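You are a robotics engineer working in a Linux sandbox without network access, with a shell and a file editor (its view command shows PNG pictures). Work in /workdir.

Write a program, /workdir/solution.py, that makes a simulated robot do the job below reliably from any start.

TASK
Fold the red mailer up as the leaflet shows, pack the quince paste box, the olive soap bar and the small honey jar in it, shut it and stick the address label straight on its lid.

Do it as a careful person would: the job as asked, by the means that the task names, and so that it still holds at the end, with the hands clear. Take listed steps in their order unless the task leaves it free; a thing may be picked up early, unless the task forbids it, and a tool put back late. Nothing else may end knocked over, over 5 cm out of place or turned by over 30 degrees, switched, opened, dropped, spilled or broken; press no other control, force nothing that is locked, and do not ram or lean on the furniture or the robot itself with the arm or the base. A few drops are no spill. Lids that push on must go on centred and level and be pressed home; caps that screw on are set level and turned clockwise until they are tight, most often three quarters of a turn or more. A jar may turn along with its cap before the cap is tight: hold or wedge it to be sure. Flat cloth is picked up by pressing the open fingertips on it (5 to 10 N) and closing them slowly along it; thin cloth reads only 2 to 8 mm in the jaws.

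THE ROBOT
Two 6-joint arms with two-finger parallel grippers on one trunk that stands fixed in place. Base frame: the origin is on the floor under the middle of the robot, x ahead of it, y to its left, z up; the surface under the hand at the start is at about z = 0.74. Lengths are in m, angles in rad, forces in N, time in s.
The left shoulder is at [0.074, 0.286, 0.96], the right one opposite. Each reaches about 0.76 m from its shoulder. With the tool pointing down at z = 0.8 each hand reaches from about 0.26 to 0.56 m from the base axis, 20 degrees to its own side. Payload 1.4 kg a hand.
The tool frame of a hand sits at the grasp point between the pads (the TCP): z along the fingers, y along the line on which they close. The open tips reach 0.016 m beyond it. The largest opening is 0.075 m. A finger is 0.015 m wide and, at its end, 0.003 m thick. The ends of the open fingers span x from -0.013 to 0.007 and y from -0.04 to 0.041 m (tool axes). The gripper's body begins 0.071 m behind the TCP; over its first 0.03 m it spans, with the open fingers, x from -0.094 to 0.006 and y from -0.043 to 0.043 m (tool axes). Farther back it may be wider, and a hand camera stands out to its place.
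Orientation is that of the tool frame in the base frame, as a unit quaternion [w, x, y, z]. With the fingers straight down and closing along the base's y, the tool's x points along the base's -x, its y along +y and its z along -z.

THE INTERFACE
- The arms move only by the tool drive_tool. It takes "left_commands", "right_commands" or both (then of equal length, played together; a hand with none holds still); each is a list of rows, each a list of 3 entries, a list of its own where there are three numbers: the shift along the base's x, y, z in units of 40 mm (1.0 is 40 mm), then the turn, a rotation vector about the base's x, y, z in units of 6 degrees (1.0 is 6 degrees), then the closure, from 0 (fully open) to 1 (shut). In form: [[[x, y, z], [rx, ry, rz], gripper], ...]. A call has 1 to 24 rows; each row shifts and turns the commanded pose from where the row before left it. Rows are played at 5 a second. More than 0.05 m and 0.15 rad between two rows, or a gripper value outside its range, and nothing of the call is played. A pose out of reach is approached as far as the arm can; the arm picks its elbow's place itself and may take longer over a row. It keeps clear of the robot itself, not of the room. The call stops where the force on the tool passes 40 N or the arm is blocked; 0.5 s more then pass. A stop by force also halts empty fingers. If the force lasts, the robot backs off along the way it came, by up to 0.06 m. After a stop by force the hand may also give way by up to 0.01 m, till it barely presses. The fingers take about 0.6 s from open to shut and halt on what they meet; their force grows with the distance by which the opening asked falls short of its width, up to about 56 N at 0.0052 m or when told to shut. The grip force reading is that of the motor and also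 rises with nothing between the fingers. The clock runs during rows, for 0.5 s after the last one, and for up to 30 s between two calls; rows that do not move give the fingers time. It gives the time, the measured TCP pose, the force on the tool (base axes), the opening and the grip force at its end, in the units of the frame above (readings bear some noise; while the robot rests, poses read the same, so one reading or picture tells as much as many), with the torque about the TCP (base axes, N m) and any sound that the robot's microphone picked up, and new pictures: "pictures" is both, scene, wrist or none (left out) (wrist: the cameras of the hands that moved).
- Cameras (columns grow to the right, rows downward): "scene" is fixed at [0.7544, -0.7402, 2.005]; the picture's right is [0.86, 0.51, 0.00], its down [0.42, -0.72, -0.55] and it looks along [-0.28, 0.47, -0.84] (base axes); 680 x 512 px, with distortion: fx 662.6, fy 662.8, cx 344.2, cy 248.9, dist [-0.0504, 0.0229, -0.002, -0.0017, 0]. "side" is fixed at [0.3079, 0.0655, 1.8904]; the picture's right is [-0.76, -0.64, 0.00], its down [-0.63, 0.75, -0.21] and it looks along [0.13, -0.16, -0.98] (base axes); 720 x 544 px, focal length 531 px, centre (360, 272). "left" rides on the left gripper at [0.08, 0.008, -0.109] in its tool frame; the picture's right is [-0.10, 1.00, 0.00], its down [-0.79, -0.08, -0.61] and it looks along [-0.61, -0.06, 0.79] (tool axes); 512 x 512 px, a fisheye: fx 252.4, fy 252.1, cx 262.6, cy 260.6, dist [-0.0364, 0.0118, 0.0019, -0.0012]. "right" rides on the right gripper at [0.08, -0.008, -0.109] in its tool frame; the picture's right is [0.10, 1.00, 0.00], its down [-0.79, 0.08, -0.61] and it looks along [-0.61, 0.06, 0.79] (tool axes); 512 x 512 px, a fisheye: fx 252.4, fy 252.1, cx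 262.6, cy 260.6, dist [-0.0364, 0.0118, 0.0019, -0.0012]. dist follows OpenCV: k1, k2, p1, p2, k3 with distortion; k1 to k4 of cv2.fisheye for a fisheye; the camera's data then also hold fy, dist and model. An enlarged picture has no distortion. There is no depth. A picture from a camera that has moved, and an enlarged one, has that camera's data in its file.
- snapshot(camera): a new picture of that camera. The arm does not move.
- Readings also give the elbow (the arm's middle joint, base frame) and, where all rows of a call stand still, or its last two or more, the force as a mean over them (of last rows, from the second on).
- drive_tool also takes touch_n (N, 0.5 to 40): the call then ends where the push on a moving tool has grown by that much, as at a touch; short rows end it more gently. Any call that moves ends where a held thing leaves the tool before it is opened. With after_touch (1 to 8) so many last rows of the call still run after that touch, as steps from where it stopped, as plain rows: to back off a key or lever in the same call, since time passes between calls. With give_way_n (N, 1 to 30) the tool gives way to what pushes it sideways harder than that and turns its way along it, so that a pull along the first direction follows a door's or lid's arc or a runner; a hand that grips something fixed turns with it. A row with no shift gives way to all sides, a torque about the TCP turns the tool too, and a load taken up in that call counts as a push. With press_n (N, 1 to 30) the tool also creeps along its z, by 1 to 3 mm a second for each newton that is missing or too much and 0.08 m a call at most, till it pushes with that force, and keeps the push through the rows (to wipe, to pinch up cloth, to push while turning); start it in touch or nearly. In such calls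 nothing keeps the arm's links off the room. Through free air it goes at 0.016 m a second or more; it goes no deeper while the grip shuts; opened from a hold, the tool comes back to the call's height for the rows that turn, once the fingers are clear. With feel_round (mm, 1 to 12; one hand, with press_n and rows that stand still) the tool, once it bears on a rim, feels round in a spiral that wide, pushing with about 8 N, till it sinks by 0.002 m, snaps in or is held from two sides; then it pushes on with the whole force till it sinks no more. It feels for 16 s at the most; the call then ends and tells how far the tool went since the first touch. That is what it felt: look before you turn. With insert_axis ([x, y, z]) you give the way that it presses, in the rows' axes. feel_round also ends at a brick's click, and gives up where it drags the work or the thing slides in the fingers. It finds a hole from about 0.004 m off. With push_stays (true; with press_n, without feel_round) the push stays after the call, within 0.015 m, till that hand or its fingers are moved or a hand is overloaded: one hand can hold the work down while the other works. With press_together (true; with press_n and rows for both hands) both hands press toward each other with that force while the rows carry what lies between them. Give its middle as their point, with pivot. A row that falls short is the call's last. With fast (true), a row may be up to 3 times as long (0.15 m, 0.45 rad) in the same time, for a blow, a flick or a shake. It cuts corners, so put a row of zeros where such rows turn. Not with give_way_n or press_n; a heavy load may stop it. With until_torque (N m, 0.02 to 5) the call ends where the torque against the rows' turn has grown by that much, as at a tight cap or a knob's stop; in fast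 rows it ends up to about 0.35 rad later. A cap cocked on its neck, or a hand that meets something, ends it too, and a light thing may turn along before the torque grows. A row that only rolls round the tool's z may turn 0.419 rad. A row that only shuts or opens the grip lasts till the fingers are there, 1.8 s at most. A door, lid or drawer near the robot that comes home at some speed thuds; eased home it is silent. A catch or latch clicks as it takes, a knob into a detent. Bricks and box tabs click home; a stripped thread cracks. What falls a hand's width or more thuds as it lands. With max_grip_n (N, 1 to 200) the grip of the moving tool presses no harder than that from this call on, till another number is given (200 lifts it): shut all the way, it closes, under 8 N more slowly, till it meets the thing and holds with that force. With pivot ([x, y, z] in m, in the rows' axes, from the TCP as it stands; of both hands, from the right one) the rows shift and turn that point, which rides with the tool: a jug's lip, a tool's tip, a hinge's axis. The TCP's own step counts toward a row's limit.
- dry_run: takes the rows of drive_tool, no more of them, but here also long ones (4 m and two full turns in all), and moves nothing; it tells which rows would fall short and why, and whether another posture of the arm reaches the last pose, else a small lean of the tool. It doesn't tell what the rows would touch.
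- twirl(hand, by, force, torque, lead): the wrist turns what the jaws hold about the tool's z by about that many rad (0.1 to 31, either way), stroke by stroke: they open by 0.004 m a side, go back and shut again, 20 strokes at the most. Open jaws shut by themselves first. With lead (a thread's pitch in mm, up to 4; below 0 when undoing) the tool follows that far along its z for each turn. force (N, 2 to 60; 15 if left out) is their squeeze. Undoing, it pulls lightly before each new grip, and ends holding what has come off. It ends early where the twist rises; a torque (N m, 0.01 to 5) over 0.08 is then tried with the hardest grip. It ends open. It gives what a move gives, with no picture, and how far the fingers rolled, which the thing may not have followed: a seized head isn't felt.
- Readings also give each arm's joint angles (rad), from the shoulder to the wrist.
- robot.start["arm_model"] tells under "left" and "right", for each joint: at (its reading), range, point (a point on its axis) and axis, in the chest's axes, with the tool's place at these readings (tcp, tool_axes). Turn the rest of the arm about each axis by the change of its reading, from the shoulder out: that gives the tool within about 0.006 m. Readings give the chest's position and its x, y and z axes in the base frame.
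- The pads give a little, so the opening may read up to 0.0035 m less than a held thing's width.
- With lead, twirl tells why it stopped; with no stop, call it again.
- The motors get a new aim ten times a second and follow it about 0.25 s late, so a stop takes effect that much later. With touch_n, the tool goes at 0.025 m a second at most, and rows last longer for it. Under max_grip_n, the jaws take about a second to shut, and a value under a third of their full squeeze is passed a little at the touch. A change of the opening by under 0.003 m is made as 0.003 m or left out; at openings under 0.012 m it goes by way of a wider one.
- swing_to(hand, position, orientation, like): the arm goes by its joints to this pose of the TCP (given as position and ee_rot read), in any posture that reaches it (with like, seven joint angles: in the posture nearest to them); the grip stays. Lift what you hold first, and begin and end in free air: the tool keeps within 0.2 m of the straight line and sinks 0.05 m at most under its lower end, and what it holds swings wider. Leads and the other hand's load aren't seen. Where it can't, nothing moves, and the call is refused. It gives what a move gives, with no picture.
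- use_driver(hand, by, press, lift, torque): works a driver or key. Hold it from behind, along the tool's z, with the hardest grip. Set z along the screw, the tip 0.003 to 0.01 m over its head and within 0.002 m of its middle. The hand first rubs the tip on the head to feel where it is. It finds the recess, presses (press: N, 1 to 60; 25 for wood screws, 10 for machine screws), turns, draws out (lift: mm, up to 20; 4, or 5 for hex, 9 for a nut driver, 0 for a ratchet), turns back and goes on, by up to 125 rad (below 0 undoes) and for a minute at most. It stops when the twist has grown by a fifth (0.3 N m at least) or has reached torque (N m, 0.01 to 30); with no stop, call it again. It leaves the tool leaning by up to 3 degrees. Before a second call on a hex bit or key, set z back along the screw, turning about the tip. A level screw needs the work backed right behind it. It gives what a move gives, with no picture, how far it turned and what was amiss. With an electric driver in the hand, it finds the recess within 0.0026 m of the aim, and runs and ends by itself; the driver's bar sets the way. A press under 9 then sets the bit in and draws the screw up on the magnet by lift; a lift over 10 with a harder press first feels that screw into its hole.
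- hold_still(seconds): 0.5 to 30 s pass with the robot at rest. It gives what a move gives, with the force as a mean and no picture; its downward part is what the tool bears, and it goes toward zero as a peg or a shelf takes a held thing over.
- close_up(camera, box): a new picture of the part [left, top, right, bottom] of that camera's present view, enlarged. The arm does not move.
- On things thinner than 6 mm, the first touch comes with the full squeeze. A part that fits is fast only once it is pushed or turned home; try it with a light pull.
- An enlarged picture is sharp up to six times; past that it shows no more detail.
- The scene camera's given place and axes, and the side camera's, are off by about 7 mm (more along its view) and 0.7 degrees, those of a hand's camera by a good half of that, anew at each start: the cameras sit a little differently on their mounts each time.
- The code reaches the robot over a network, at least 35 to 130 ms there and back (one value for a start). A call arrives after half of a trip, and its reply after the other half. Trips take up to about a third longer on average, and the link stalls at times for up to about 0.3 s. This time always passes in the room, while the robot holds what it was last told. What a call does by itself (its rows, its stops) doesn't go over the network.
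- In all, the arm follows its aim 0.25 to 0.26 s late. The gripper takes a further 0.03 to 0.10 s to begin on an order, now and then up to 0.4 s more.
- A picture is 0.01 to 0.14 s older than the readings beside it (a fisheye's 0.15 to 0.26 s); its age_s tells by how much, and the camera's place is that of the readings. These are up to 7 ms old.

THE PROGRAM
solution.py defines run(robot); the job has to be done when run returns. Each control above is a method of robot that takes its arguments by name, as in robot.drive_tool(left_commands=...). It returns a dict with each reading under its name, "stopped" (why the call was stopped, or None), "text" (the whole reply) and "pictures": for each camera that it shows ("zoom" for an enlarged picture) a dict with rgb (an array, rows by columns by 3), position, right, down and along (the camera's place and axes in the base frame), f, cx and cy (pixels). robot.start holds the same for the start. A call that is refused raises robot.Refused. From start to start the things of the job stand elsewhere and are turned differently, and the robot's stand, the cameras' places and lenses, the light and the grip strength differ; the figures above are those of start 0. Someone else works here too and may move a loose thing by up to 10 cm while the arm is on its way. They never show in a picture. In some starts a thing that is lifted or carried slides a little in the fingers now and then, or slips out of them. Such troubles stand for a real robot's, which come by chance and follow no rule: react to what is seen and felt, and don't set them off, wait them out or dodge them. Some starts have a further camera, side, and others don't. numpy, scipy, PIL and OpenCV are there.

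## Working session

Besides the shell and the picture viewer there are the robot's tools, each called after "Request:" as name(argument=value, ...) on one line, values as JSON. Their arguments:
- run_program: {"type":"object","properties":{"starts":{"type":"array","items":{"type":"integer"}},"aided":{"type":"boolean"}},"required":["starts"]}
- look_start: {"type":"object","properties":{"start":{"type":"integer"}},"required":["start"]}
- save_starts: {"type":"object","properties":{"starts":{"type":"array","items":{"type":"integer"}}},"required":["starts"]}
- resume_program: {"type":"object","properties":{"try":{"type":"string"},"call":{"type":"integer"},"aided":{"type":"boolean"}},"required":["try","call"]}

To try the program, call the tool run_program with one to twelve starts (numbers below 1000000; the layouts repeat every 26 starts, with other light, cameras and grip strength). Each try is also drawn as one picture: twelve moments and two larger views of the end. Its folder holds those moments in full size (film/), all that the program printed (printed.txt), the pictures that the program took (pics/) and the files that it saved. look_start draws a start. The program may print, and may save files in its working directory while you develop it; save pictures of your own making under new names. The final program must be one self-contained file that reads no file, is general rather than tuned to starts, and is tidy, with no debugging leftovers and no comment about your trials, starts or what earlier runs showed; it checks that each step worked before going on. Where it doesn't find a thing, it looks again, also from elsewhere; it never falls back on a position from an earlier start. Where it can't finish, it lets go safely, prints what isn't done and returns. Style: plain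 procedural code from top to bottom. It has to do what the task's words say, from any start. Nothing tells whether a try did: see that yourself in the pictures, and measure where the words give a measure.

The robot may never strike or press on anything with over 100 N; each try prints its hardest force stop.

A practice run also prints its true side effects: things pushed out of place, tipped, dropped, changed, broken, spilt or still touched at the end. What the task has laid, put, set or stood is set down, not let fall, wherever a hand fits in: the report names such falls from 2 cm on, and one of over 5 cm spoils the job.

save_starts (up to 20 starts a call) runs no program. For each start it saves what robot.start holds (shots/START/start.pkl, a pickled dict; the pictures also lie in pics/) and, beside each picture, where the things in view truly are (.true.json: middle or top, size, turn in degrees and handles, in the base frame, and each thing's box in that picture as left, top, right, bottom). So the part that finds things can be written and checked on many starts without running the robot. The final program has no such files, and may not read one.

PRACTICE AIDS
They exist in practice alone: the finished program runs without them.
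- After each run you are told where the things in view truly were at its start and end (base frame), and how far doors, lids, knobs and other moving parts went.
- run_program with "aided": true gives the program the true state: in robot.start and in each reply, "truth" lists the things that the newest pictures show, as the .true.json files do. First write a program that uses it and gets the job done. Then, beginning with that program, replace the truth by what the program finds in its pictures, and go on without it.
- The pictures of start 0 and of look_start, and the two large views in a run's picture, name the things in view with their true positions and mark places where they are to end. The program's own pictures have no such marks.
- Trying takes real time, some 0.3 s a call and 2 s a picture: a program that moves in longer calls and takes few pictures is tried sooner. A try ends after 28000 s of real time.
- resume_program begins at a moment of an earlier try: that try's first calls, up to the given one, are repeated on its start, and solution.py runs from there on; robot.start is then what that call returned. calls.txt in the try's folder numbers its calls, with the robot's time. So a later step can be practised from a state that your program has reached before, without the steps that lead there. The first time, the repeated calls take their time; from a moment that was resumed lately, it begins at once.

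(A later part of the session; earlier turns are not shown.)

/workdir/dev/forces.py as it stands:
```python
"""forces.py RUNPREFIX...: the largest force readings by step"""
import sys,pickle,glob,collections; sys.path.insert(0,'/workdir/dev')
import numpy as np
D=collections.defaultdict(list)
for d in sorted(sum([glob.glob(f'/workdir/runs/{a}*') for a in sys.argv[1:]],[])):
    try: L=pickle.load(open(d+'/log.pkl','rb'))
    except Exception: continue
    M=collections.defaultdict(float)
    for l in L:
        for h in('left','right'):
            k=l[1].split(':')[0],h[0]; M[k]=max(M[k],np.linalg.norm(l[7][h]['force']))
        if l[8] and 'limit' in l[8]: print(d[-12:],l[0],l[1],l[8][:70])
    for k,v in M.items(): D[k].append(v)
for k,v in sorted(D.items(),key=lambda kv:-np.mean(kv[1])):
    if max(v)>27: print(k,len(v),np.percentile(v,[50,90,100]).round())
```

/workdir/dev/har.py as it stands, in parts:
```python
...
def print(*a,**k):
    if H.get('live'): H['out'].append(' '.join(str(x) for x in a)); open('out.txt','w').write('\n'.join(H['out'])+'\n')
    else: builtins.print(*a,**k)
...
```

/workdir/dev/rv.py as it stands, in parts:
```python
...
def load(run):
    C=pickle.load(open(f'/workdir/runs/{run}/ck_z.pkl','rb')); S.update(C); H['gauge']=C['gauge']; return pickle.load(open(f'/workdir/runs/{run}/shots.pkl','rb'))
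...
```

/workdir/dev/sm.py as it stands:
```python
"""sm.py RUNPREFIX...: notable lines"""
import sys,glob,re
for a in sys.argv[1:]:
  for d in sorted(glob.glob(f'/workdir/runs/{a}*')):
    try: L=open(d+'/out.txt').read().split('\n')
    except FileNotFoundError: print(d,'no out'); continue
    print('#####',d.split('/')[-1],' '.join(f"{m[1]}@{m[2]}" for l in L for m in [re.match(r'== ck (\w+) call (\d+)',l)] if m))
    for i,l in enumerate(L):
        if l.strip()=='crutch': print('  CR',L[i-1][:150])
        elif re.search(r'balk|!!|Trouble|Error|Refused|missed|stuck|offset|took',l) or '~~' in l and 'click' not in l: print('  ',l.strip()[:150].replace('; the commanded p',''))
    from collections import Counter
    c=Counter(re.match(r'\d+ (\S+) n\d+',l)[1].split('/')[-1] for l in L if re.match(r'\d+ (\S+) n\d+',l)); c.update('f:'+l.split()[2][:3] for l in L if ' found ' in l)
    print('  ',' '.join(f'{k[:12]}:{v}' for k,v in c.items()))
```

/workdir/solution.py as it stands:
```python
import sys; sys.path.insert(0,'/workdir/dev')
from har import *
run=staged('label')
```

```bash
cd /workdir; python3 dev/sm.py 113 | grep -v 'left the tool\|offset\|took\|edge missed' | cut -c1-330
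```

```text
##### 113_start26 cal@67 clear@145 walls@303 ears@429 sides@622 packed@765 shut@867 label@949 z@949
   949 stuck [3.  4.2 0. ] label [432.  13. 805.] y-89.0 t2 z[0.803, 0.806] n949 [426 16 -89] F=8
   clear_the_ta:1 move_blank:4 bend_front:1 bend_tuck:1 raise_back_w:1 raise_front_:1 carry:4 bend_inner_w:2 hold_base:5 look_at_ears:4 fold_side:2 pack:3 hold_rim:3 crease_wing:2 crease_tuck:1 enter_wings:1 shut_lid:1 shove:1 press_label:1 f:qui:6 f:oli:3 f:sma:2 f:add:3
##### 113_start27 cal@63 clear@121 walls@276 ears@402 sides@570 packed@700 shut@801 label@892 z@892
   892 stuck [2.  5.5 0.1] label [428.  12. 804.] y-88.0 t2 z[0.802, 0.806] n892 [420 14 -89] F=8
   clear_the_ta:1 move_blank:4 bend_front:1 bend_tuck:1 raise_back_w:1 raise_front_:1 carry:3 bend_inner_w:2 hold_base:5 look_at_ears:4 fold_side:2 pack:3 hold_rim:3 crease_wing:2 crease_tuck:1 enter_wings:1 shut_lid:1 shove:1 press_label:1 f:qui:2 f:oli:4 f:sma:3 f:add:3
##### 113_start28 cal@64 clear@158 walls@364 ears@530 sides@708 packed@811 shut@912 label@1000 z@1000
   !! call 431 fold_ears:1602 row 8 (right hand): the force on the tool passed its limit at 40 [[-0.6, 1.4, 3.3], [8.7, 3.4, -2.4]]
   balk 433 fold_ears:1602 the arm was held up
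   1000 stuck [2.2 2.5 0. ] label [441.  15. 804.] y-89.0 t2 z[0.802, 0.806] n1000 [436 17 -89] F=8
   clear_the_ta:1 move_blank:7 bend_front:1 bend_tuck:1 raise_back_w:1 raise_front_:1 carry:4 bend_inner_w:2 hold_base:6 turn_in_ears:1 look_at_ears:5 fold_side:2 pack:3 hold_rim:3 crease_wing:2 crease_tuck:1 enter_wings:1 shut_lid:1 shove:1 press_label:1 f:qui:4 f:oli:3 f:sma:2 f:add:3
##### 113_start30 cal@61 clear@149 walls@314 ears@433 sides@603 packed@705 shut@806 label@906 z@906
   906 stuck [-0.8 -3.8 -0.6] label [427.  13. 804.] y-55.0 t2 z[0.803, 0.806] n906 [427 15 -55] F=8
   clear_the_ta:1 move_blank:3 bend_front:2 bend_tuck:2 raise_back_w:1 raise_front_:1 carry:3 bend_inner_w:2 hold_base:5 look_at_ears:4 fold_side:2 pack:3 hold_rim:3 crease_wing:2 crease_tuck:1 enter_wings:1 shut_lid:1 shove:1 press_label:1 f:qui:3 f:oli:3 f:sma:2 f:add:3
##### 113_start35 cal@67 clear@146 walls@335 ears@453 sides@623 packed@749 shut@850 label@940 z@940
   940 stuck [0.8 0.8 0.9] label [437.  11. 805.] y-58.0 t2 z[0.803, 0.806] n940 [431 13 -59] F=8
   clear_the_ta:1 move_blank:6 bend_front:2 bend_tuck:1 raise_back_w:1 raise_front_:1 carry:3 bend_inner_w:2 hold_base:5 look_at_ears:4 fold_side:2 pack:3 hold_rim:3 crease_wing:2 crease_tuck:1 enter_wings:1 shut_lid:1 shove:1 press_label:1 f:qui:3 f:oli:4 f:sma:3 f:add:3
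##### 113_start36 cal@60 clear@141 walls@381 ears@504 sides@667 packed@770 shut@870 label@953 z@953
   953 stuck [1.2 2.8 0.4] label [429.  11. 805.] y-57.0 t2 z[0.803, 0.806] n953 [423 13 -58] F=8
   clear_the_ta:1 move_blank:9 bend_front:1 bend_tuck:1 raise_back_w:1 raise_front_:1 carry:3 bend_inner_w:2 hold_base:5 look_at_ears:4 fold_side:2 pack:3 hold_rim:3 crease_wing:2 crease_tuck:1 enter_wings:1 shut_lid:1 shove:1 press_label:1 f:qui:3 f:oli:3 f:sma:2 f:add:3
##### 113_start37 cal@65 clear@166 walls@473 ears@599 sides@790 packed@940 shut@1043 label@1127 z@1127
   balk 806 pack:1755 the arm was held up
   1127 stuck [3.8 5.5 0.8] label [443.  13. 805.] y-88.0 t2 z[0.803, 0.806] n1127 [437 16 -89] F=8
   clear_the_ta:1 move_blank:13 bend_front:1 bend_tuck:2 raise_back_w:1 raise_front_:1 carry:4 bend_inner_w:2 hold_base:5 look_at_ears:4 fold_side:2 pack_goods:1 pack:3 hold_rim:3 crease_wing:2 crease_tuck:1 enter_wings:1 shut_lid:1 shove:1 press_label:1 f:qui:5 f:oli:3 f:sma:3 f:add:3
##### 113_start38 cal@64 clear@143 walls@390 ears@510 sides@704 packed@820 shut@919 label@1004 z@1004
   1004 stuck [ 4.5  6.5 -0.8] label [446.  13. 804.] y-88.0 t2 z[0.802, 0.806] n1004 [438 18 -87] F=8
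   clear_the_ta:1 move_blank:9 bend_front:1 bend_tuck:2 raise_back_w:1 raise_front_:1 carry:4 bend_inner_w:2 hold_base:5 look_at_ears:4 fold_side:2 pack:3 hold_rim:3 crease_wing:2 crease_tuck:1 enter_wings:1 shut_lid:1 shove:1 press_label:1 f:qui:3 f:oli:3 f:sma:3 f:add:3
##### 113_start39 cal@63 clear@163 walls@354 ears@478 sides@664 packed@765 shut@868 label@955 z@955
   955 stuck [0.5 3.  0.4] label [437.  12. 805.] y-55.0 t2 z[0.803, 0.806] n955 [430 13 -55] F=8
   clear_the_ta:1 move_blank:6 bend_front:1 bend_tuck:1 raise_back_w:1 raise_front_:1 carry:4 bend_inner_w:2 hold_base:5 look_at_ears:4 fold_side:2 pack:3 hold_rim:3 crease_wing:2 crease_tuck:1 enter_wings:1 shut_lid:1 shove:1 press_label:1 f:qui:3 f:oli:3 f:sma:3 f:add:3
##### 113_start40 cal@64 clear@145 walls@301 ears@443 sides@628 packed@732 shut@832 label@916 z@916
   916 stuck [ 2.   2.8 -0.5] label [440.  22. 805.] y-87.0 t2 z[0.803, 0.806] n916 [435 23 -87] F=8
   clear_the_ta:1 move_blank:3 bend_front:2 bend_tuck:1 raise_back_w:1 raise_front_:1 carry:4 bend_inner_w:3 hold_base:5 look_at_ears:4 fold_side:2 pack:3 hold_rim:3 crease_wing:2 crease_tuck:1 enter_wings:1 shut_lid:1 shove:1 press_label:1 f:qui:3 f:oli:3 f:sma:2 f:add:3
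##### 113_start41 cal@66 clear@124 walls@350 ears@475 sides@669 packed@772 shut@872 label@972 z@972
   !! call 148 turn_blank:1335 row 23 (right hand): the force on the tool passed its limit at 4 [[-0.1, 0.5, 0.4], [-5.4, -1.7, 1.5]]
   balk 150 turn_blank:1335 the arm was held up
   972 stuck [0.  5.8 0.4] label [438.  17. 804.] y-89.0 t2 z[0.803, 0.806] n972 [430 17 -89] F=8
   clear_the_ta:1 move_blank:7 raise_walls:1 bend_front:1 bend_tuck:1 raise_back_w:1 raise_front_:1 carry:4 bend_inner_w:2 hold_base:5 look_at_ears:4 fold_side:2 pack:3 hold_rim:3 crease_wing:2 crease_tuck:1 enter_wings:1 shut_lid:1 shove:1 press_label:1 f:qui:2 f:oli:3 f:sma:2 f:add:3
##### 113_start42 cal@62 clear@154 walls@387 ears@514 sides@679 packed@782 shut@886 label@978 z@978
   978 stuck [-1.2 -3.2  1. ] label [440.  13. 804.] y-51.0 t2 z[0.803, 0.806] n978 [440 16 -53] F=8
   clear_the_ta:1 move_blank:9 bend_front:1 bend_tuck:1 raise_back_w:1 raise_front_:1 carry:3 bend_inner_w:2 hold_base:5 look_at_ears:4 fold_side:2 pack:3 hold_rim:3 crease_wing:2 crease_tuck:1 enter_wings:1 shut_lid:1 shove:1 press_label:1 f:qui:4 f:oli:3 f:sma:2 f:add:3
```

```bash
cd /workdir; cp dev/prog.py dev/prog_113.py; grep -o '"name": "[^"]*goal[^}]*}' -r shots/0 | head -3 | cut -c1-400; python3 - <<'E'
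import json,glob
for f in glob.glob('/workdir/shots/0/**/*.true.json',recursive=True)[:1]:
    d=json.load(open(f)); d=d if isinstance(d,list) else d.get('things',d)
    for t in d:
        if any(k in t['name'] for k in('label','inside','lid','goal')) and 'wing' not in t['name']: print(t)
E
```

```text
{'name': 'red mailer inside', 'top': [0.452, -0.15, 0.743], 'size': [0.152, 0.096], 'yaw': 24.0}
{'name': 'address label', 'centre': [0.514, -0.346, 0.815], 'size': [0.06, 0.085, 0.0], 'yaw': -90.0, 'tilt': 0, 'foot_top_z': [0.814, 0.816], 'box': [389, 152, 437, 196]}
{'name': 'red mailer lid', 'centre': [0.379, 0.015, 0.741], 'moves': 'turns', 'axis': [0.92, 0.4, 0.0], 'pivot': [0.403, -0.04, 0.741], 'now': -0.0, 'shut_open': [90.0, 0.0], 'box': [306, 307, 400, 369]}
```

```bash
cd /workdir; sed -n '/== ck sides/,/== ck packed/p' runs/113_start37/out.txt | cut -c1-200; echo; sed -n '/== ck sides/,/== ck packed/p' runs/113_start26/out.txt | cut -c1-200; sed -n '/^def pack(/,/^def /p' dev/prog.py; python3 dev/forces.py 113 | tail -30
```

```text
== ck sides call 790 t=1243.8 real=1168
793 found quince [604.8 340.1   0. ] e(2 1 -0.5)
  !! call 804 pack:1755 row 4 (left hand): the held thing left the tool; the commanded p 
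  balk 806 pack:1755 the arm was held up
820 pack_goods n519 0.83 e(2 0 -0.5) RT+4 [425 13 -90] 
840 found quince [606.4 340.6   0.8] e(3 0 0.2)
843 found quince [606.5 340.3   0. ] e(3 -0 -0.5)
866 pack n501 0.83 e(2 -1 -0.3) LO+4 RT+4 [423 18 -92] 
875 found olive  [331.6 399.    0. ] e(3 2 1.5)
902 pack n475 0.83 e(3 -1 -0.4) RT+4 [419 17 -93] lid=-9
911 found small  [ 527.1 -363.6    0. ] e(-1 -2 0.0)
934 pack n476 0.82 e(2 -0 -0.2) LO+4 RT+4 [419 17 -93] 
== ck packed call 940 t=1472.0 real=1356

== ck sides call 622 t=971.9 real=922
625 found quince [338.3 458.6   0. ] e(-4 -0 -0.1)
641 found quince [323.9 387.9  -3. ] e(-3 -1 -0.1)
644 found quince [324.1 387.6  -3.8] e(-3 -1 -0.8)
666 found quince [349.  320.8  -0.8] e(-2 0 0.2)
691 pack n496 0.87 e(1 -1 0.4)  [411 25 -93] 
700 found olive  [444.3 400.1  -0.8] e(-4 0 0.2)
725 pack n470 0.85 e(2 -1 0.0)  [407 25 -93] lid=-9
734 found small  [ 372.4 -416.6    0. ] e(2 1 -0.0)
759 pack n503 0.86 e(2 -1 0.2)  [407 25 -93] 
== ck packed call 765 t=1176.4 real=1081
def pack(name):
    """Carries a thing in from the side, under the height of the lid, and sets it down in its slot."""
    hand, (x, y, _) = THINGS[name]['hand'], GOODS[name]['slot']
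    if name not in S['things']:
        look_inside(name)
        return name in S['packed'] or find(name)
    lean = pick_up(name, [GOODS[name]['lean']])
    if lean is None:
        park(name)
        return stow(hand)
    del S['things'][name]
    over = lambda p, height, opening=0: grasp_point(name, vec(*p[:2], slot_of(name)[2]), lean, height, opening)
    gate, rim = at_side(hand, 225, -35, 0), spot(x, min(y, 0) - 10)
    follow({hand: [way_point(tip(hand) + 0.075 * Z)]}, rest=0, carrying=True)
    follow({hand: route(hand, over(gate, 105)) + [over(rim, 105)]}, speed=0.15, rest=0, carrying=True)
    if not holds(name):
        raise Balked(f'the {name} has slipped')
    follow({hand: [over(slot_of(name), 63), over(slot_of(name), 33)]}, speed=0.08, rest=0, carrying=True)
    set_down(name, slot_of(name), lean, 3)
    follow({hand: [over(rim, 105, 55), over(gate, 105, 55)]}, speed=0.15, rest=0)
    observe()


# ---------------------------------------------------------------- shutting the lid
# gape is the lid's angle from shut.

HINGE = vec(0, 62.5, 64.5)


def gape():
/113_start28 431 fold_ears:1602 stopped in row 8 (right hand): the force on the tool passed its limit 
/113_start41 148 turn_blank:1335 stopped in row 23 (right hand): the force on the tool passed its limit
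('lift_edge', 'l') 12 [26. 27. 27.]
('lift_edge', 'r') 12 [25. 27. 29.]
('overbend', 'r') 12 [25. 27. 28.]
```

```bash
cd /workdir && ls && ls src dev && wc -l dev/prog.py solution.py && diff dev/prog.py dev/prog_113.py && echo same
```

```text
build.py
dev
geo.py
ov.py
pics
runs
shots
solution.py
src
start0
dev:
__pycache__
b1.py
body.pkl
cal6.pkl
calls.py
core.py
curl.py
d1.py
d10.py
d2.py
d3.py
d4.py
d5.py
d6.py
d7.py
d8.py
d9.py
dbg.py
dry.py
ed.py
err6.pkl
exp_carry.py
exp_walls.py
exp_walls2.py
fold.py
forces.py
g1.py
g2.py
g3.py
g4.py
g5.py
g6.py
geo2.py
geom.py
har.py
kin.py
label.py
labreach.py
lagfit.py
lay.py
lg.py
locks.py
locks2.py
mont.py
moved.py
mt.py
o1.py
o2.py
o3.py
o4.py
o5.py
prog.py
prog_090.py
prog_091.py
prog_101.py
prog_113.py
rb.py
rect.py
rv.py
seekreg.py
seeshots.py
show.py
shut.py
shut_ok073.py
shut_old1.py
shut_old2.py
shutreach.py
six.py
sm.py
sol_exp.py
t1.py
t2.py
t3.py
t4.py
t5.py
t6.py
t7.py
t8.py
t9.py
use.sh
v1.py
v2.py
v3.py
vis.py
xl.py

src:
a_core.py
b_vision.py
c_flat.py
d_goods.py
e_fold.py
f_shut.py
g_label.py
h_run.py
  2205 dev/prog.py
     3 solution.py
  2208 total
same
```

```bash
cd /workdir && cat src/g_label.py src/h_run.py
```

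```text
# ---------------------------------------------------------------- the label
# The right hand takes it by its near end; flip tells on which side of the fingers the camera is then.

LID_TOP, NIP, LAYING_PITCH = 66, 27, 32
LABEL_AS_SEEN = 87, 61.5  # white spreads a little in a picture


def on_label(middle, yaw, flip, pitch, along=-NIP, up=0.0, opening=0.0, back=0.0):
    """The jaws over and under a level label, so many mm along it and up from its middle."""
    R = down(yaw, 90 - pitch) @ about(Z, 90 * flip)
    return way_point(middle + (vec(*along * heading(yaw), up) - back * R[:, 2]) * MM, R, closure(opening), 0 * Z)


def choose_label_grip(place):
    """The flip and the pitch with which the label is best reached."""
    options = []
    for flip in -1, 1:
        for pitch in range(15, 71, 5):
            points = [on_label(top_of(LABEL, place), place[2], flip, pitch, *step) for step in ((-NIP, 0, 0, 35), (), (-15, 80))]
            room = min(margin('right', point['p'], point['R']) for point in points)
            if room > 1:
                options.append((2 * min(room, 10) - abs(pitch - 30) - 3 * flip, flip, pitch))
    if not options:
        raise Trouble('the label cannot be reached')
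    return max(options)[1:]


def labelling_place(flip):
    return vec(0.435, S['stages']['shut'][1], -88 if flip < 0 else -52)


def lies_for_label(flip):
    off = S['mailer'][:3] - labelling_place(flip)
    return np.linalg.norm(off[:2]) < 0.022 and abs(wrap(off[2])) < 9


def beside_box(hand, s, z, push=0.0):
    return way_point(at_side(hand, s, 0, z), mirrored(hand, 0, 28, 33), 1, side_way(hand, (-push, 0, 0)))


def shove(place):
    """Takes the shut box between both hands and slides it to a place."""
    both = lambda *steps: {hand: [beside_box(hand, *step) for step in steps] for hand in HANDS}
    go_to({hand: beside_box(hand, 135, 100) for hand in HANDS})
    follow(both((120, 35)))
    settle(*HANDS, within=0.002)
    follow(both((103, 35), (103, 35, 4)), speed=0.06)
    start, paths = S['mailer'][:3].copy(), {hand: [] for hand in HANDS}
    for share in np.linspace(0, 1, 9)[1:]:
        S['mailer'][:3] = start + share * vec(*(place - start)[:2], wrap(place[2] - start[2]))
        for hand in HANDS:
            paths[hand].append(beside_box(hand, 103, 35, 4))
    follow(paths, speed=0.08, rest=2)
    follow(both((103, 35), (122, 40), (135, 110)), rest=0)
    observe()


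def fit_label(view, outline, starts, steps, hidden=False):
    """Fits the values of an outline to the label's white, part of which the hand may hide. None if it is not there."""
    layer = likeness(view, LABEL, outline(starts[0]).mean(0))
    layer[hidden & (view['hand'] > 0) & (layer < 0)] = 0
    values, worth = max((climb(lambda values: cover(view, [outline(values)], layer), start, steps) for start in starts),
                        key=lambda result: result[1])
    if worth < 0.55 * cover(view, [outline(values)], np.ones_like(layer)):
        return None
    blue = cv2.morphologyEx(view['rgb'][..., 2], cv2.MORPH_CLOSE, np.ones((5, 5)))

    def contrast(values):
        corners = outline(values)
        pixels = project(view, np.linspace(corners, np.roll(corners, -1, 0), 12)[1:-1])
        normals = np.gradient(pixels, axis=0)[..., ::-1] * (1, -1)
        normals *= np.sign(((pixels - pixels.mean((0, 1))) * normals).sum()) / np.linalg.norm(normals, axis=-1, keepdims=True)
        return (sample(blue, pixels - 1.2 * normals) - sample(blue, pixels + 1.2 * normals)).sum()

    return climb(contrast, values, steps / 2)[0]


def take_label(flip, pitch):
    """Measures the label from close by, slides the jaws level round the end that overhangs the feeder, and peels it off."""
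    middle, yaw, opening = top_of(LABEL, S['things'][LABEL]), S['things'][LABEL][2], np.interp(pitch, (25, 65), (32, 50))
    at = lambda *step: on_label(middle, yaw, flip, pitch, *step)
    go_to({'right': at(-NIP, 45, opening, 35)})
    follow({'right': [at(-NIP, 15, opening, 35)]}, speed=0.08, rest=2)
    view = photograph('right')
    axes = tool_axes(middle - view['p'], Z) * MM
    off = fit_label(view, lambda off: middle + axes @ off[:3] + oblong(*LABEL_AS_SEEN) * MM @ about(Z, yaw + off[3]).T, [np.zeros(4)],
                    vec(3, 3, 5, 3))
    if off is None or np.abs(off).max() > 20:
        raise Balked('the label has moved')
    middle, yaw = middle + axes @ off[:3], yaw + off[3]
    nip = NIP + (0, -3, 3, -6)[S['label_tries'] % 4]
    short, level, raised = (np.interp(pitch, (30, 60), span) for span in ((54, 36), (-1, 2), (6, 4)))
    follow({'right': [at(-short, level + 8, opening, 12), at(-short, level, opening)]}, speed=0.06)
    settle('right', within=0.002)
    follow({'right': [at(-nip, level, opening), at(-nip, raised, opening)]}, speed=0.04)
    settle('right', within=0.003, tries=2)
    follow({'right': [at(-nip, raised)]}, rest=4, max_grip_n=20)
    S.update(carried=LABEL, taken=(at(-nip, raised), flip), label_tries=S['label_tries'] + 1)
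    follow({'right': [at(3 - nip, 20), at(13 - nip, 40), at(13 - nip, 90)]}, speed=0.04, carrying=True)


def over_lid(x, y, z, opening=42, roll=0.0):
    return way_point(spot(x, y, LID_TOP + z), held(0, 25, roll), closure(opening), 0 * Z, corner(25))


def look_at_lid():
    go_to({'left': gaze(spot(0, 15, LID_TOP), held(50, 20, -10), 0.24)}, rest=2)
    return photograph('left')


def label_offset(yaw):
    """How the label lies in the fingers: along and across (mm) and turned, from where it should. None if it is not there."""
    tilt = about(Z, yaw) @ about(Y, LAYING_PITCH + 6)
    outline = lambda off: tip('right') + (oblong(85, 60) @ about(Z, off[2]).T + vec(NIP + off[0], off[1], 0)) * MM @ tilt.T
    return fit_label(look_at_lid(), outline, [vec(0, 0, turned) for turned in (0, -25, 25)], vec(4, 4, 6), True)


def lay_label(flip):
    """Lowers the label on the lid, far end first; the left hand pins it while the right draws out from under it."""
    off, yaw = np.zeros(3), S['mailer'][2] + 90
    pin = lambda x, y, z: over_lid(x, y, z, 0, -27 if flip > 0 else -3)

    def at(*step):
        middle = spot(0, 4, LID_TOP) - about(Z, yaw - off[2]) @ vec(*off[:2], 0) * MM
        return on_label(middle, yaw - off[2], flip, LAYING_PITCH, *step)

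    go_to({'right': at(-17, 100)}, carrying=True)
    for _ in range(3):
        follow({'right': [at(-17, 60)]}, carrying=True)
        settle('right')
        before, off = off, label_offset(yaw - off[2])
        if off is None:
            S['carried'] = None
            raise Balked('the label is not in the fingers')
        if np.abs(off - before).max() < 2.5:
            break
    go_to({'left': pin(-110, 70, 90)})
    for step in (-17, 52), (-17, 42), (-23, 25), (-28, 10), (-28, 5):
        follow({'right': [at(*step)]}, speed=0.04)
        if step[1] > 50:
            settle('right')
    S['things'].pop(LABEL, None)
    follow({'left': [pin(0, 24, 40), pin(0, 24, 20)]})
    settle('left', within=0.002)
    follow({'left': touch_down(spot(0, 24, LID_TOP), 8, corner(25))[1:]}, rest=3)
    follow({'right': [at(-28, 8, 8)]}, rest=2, max_grip_n=200)
    S['carried'] = None
    follow({'right': [at(-50, 10, 8), at(-60, 30, 8), at(-62, 70, 8)]}, speed=0.04, rest=0)
    follow({'left': [pin(0, 24, 0), pin(0, 24, 25)]}, rest=0)
    stow('right')


def press_label():
    """Dabs the label down all over with the open fingertips, and sees how far off the middle and how askew it sticks."""
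    for x, y in (0, 10), (0, -10), (-19, -12), (-19, 12), (19, 12), (19, -12):
        follow({'left': [over_lid(x, y, 15)]}, rest=0)
        follow({'left': touch_down(spot(x, y, LID_TOP), 12, corner(25))[2:]}, rest=3)
        follow({'left': [over_lid(x, y, 0), over_lid(x, y, 15)]}, rest=0)
    follow({'left': [over_lid(0, 0, 80)]}, rest=0)
    observe({'lid': 90})
    outline = lambda off: spot(off[0], off[1], LID_TOP) + oblong(85, 60) * MM @ about(Z, S['mailer'][2] + 90 + off[2]).T
    S['stuck'] = fit_label(look_at_lid(), outline, [vec(0, 0, turned) for turned in (0, -25, 25)], vec(4, 4, 6), True)
    stow('left')


def put_label_on():
    if LABEL in S['things'] and not S['carried']:
        flip, pitch = choose_label_grip(find(LABEL))
        stow('right')
        if not lies_for_label(flip):
            return shove(labelling_place(flip))
        take_label(flip, pitch)
    if S['carried']:
        lay_label(S['taken'][1])
    else:
        go_to({'left': over_lid(0, 0, 80)})
    press_label()


# ---------------------------------------------------------------- the job

def clear_the_table():
    if not S['rounds']:
        calibrate(9)
    for name in THINGS:
        find(name)
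        stand_by(THINGS[name]['hand'])
    plan_stages()
    for name in GOODS:
        persist(f'the {name} stays in the way', lambda: not in_the_way(name, S['things'][name]), park, name)
        stow(THINGS[name]['hand'])
    observe()


def raise_walls():
    ready = lambda: angle('back') > 20 or blank_ready(2) and angle('front') >= 10 and angle('tuck') > 8
    persist('the blank does not come to lie ready', ready, prepare_blank, creases=('front', 'tuck'), tries=30)
    persist('the back wall does not stand', lambda: angle('back') > 80, raise_back_wall, creases=('back', 'lid'))
    persist('the front wall does not stand', lambda: angle('front') > 80, raise_front_wall, creases=('front',))


def turn_in_ears():
    persist('the mailer does not turn round', lambda: lies_at('ears'), carry, 'ears')
    for hand in HANDS:
        persist(f'the {hand} flap does not come off the table', lambda: angle(hand + ' inner') > 7, bend_inner_wall, hand,
                creases=(hand + ' inner',))
    for hand in 'right', 'left':
        persist(f'the {hand} ears do not stay in', lambda: ears_in(hand), fold_ears, hand, creases=ears(hand))


def lock_sides():
    for hand, stage in ('left', 'wall'), ('right', 'shut'):
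        persist(f'the {hand} wall does not lock', lambda: locked(hand), fold_side, hand,
                creases=(hand + ' outer', hand + ' top', hand + ' inner'), tries=5)
        persist('the box does not come to its place', lambda: lies_at(stage), carry, stage)


def pack_goods():
    S['stages'] = dict(shut=S['stages']['shut'])
    for name in GOODS:
        persist(f'the {name} is not in the box', lambda: name in S['packed'], pack, name, tries=10)


def shut_box():
    persist('the box does not come to its place', lambda: gape() < 70 or lies_at('shut'), carry, 'shut')
    for hand in HANDS:
        persist(f'the {hand} wing does not stay bent', lambda: angle(hand + ' wing') > 55, crease_wing, hand, creases=(hand + ' wing',))
    persist('the tuck flap does not stay bent', lambda: angle('tuck') > 45, crease_tuck, creases=('tuck', 'lid'))
    persist('the wings do not go in', lambda: gape() < 62, enter_wings, creases=('lid', 'left wing', 'right wing'))
    persist('the lid does not shut', lambda: gape() < 5, shut_lid, creases=('tuck', 'lid'))


def stick_label():
    persist('the label is not on the lid', lambda: S['stuck'] is not None, put_label_on, tries=7)
    if abs(S['stuck'][2]) > 8:
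        raise Trouble('the label is not straight')


def carry_out(stage):
    """Does a stage of the job; held up between two steps, it takes the hands away and goes on."""
    for _ in range(3):
        try:
            return stage()
        except Balked:
            back_off()
    raise Trouble('the arms are held up again and again')


def give_up():
    """Leaves nothing in the hands, and the hands clear of the work."""
    try:
        if S['carried'] == LABEL:
            point = S['taken'][0]
            go_to({'right': {**point, 'p': point['p'] + 0.08 * Z}})
            follow({'right': [point, way_point(grip=closure(20))]}, speed=0.05, rest=3)
            S['carried'] = None
        back_off()
    except (Trouble, Balked, S['robot'].Refused):
        print('The hands could not be taken away.')


def run(robot):
    begin(robot)
    to_do = {clear_the_table: 'making room', raise_walls: 'the front and back walls', turn_in_ears: 'the ears',
             lock_sides: 'the side walls', pack_goods: 'packing', shut_box: 'shutting the lid', stick_label: 'the label'}
    try:
        for stage in list(to_do):
            carry_out(stage)
            del to_do[stage]
    except (Trouble, robot.Refused) as trouble:
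        give_up()
        print(f'Stopped, as {trouble}. Not done: {", ".join(to_do.values())}.')
        return
    print('The mailer is folded, packed, shut and labelled.')
```

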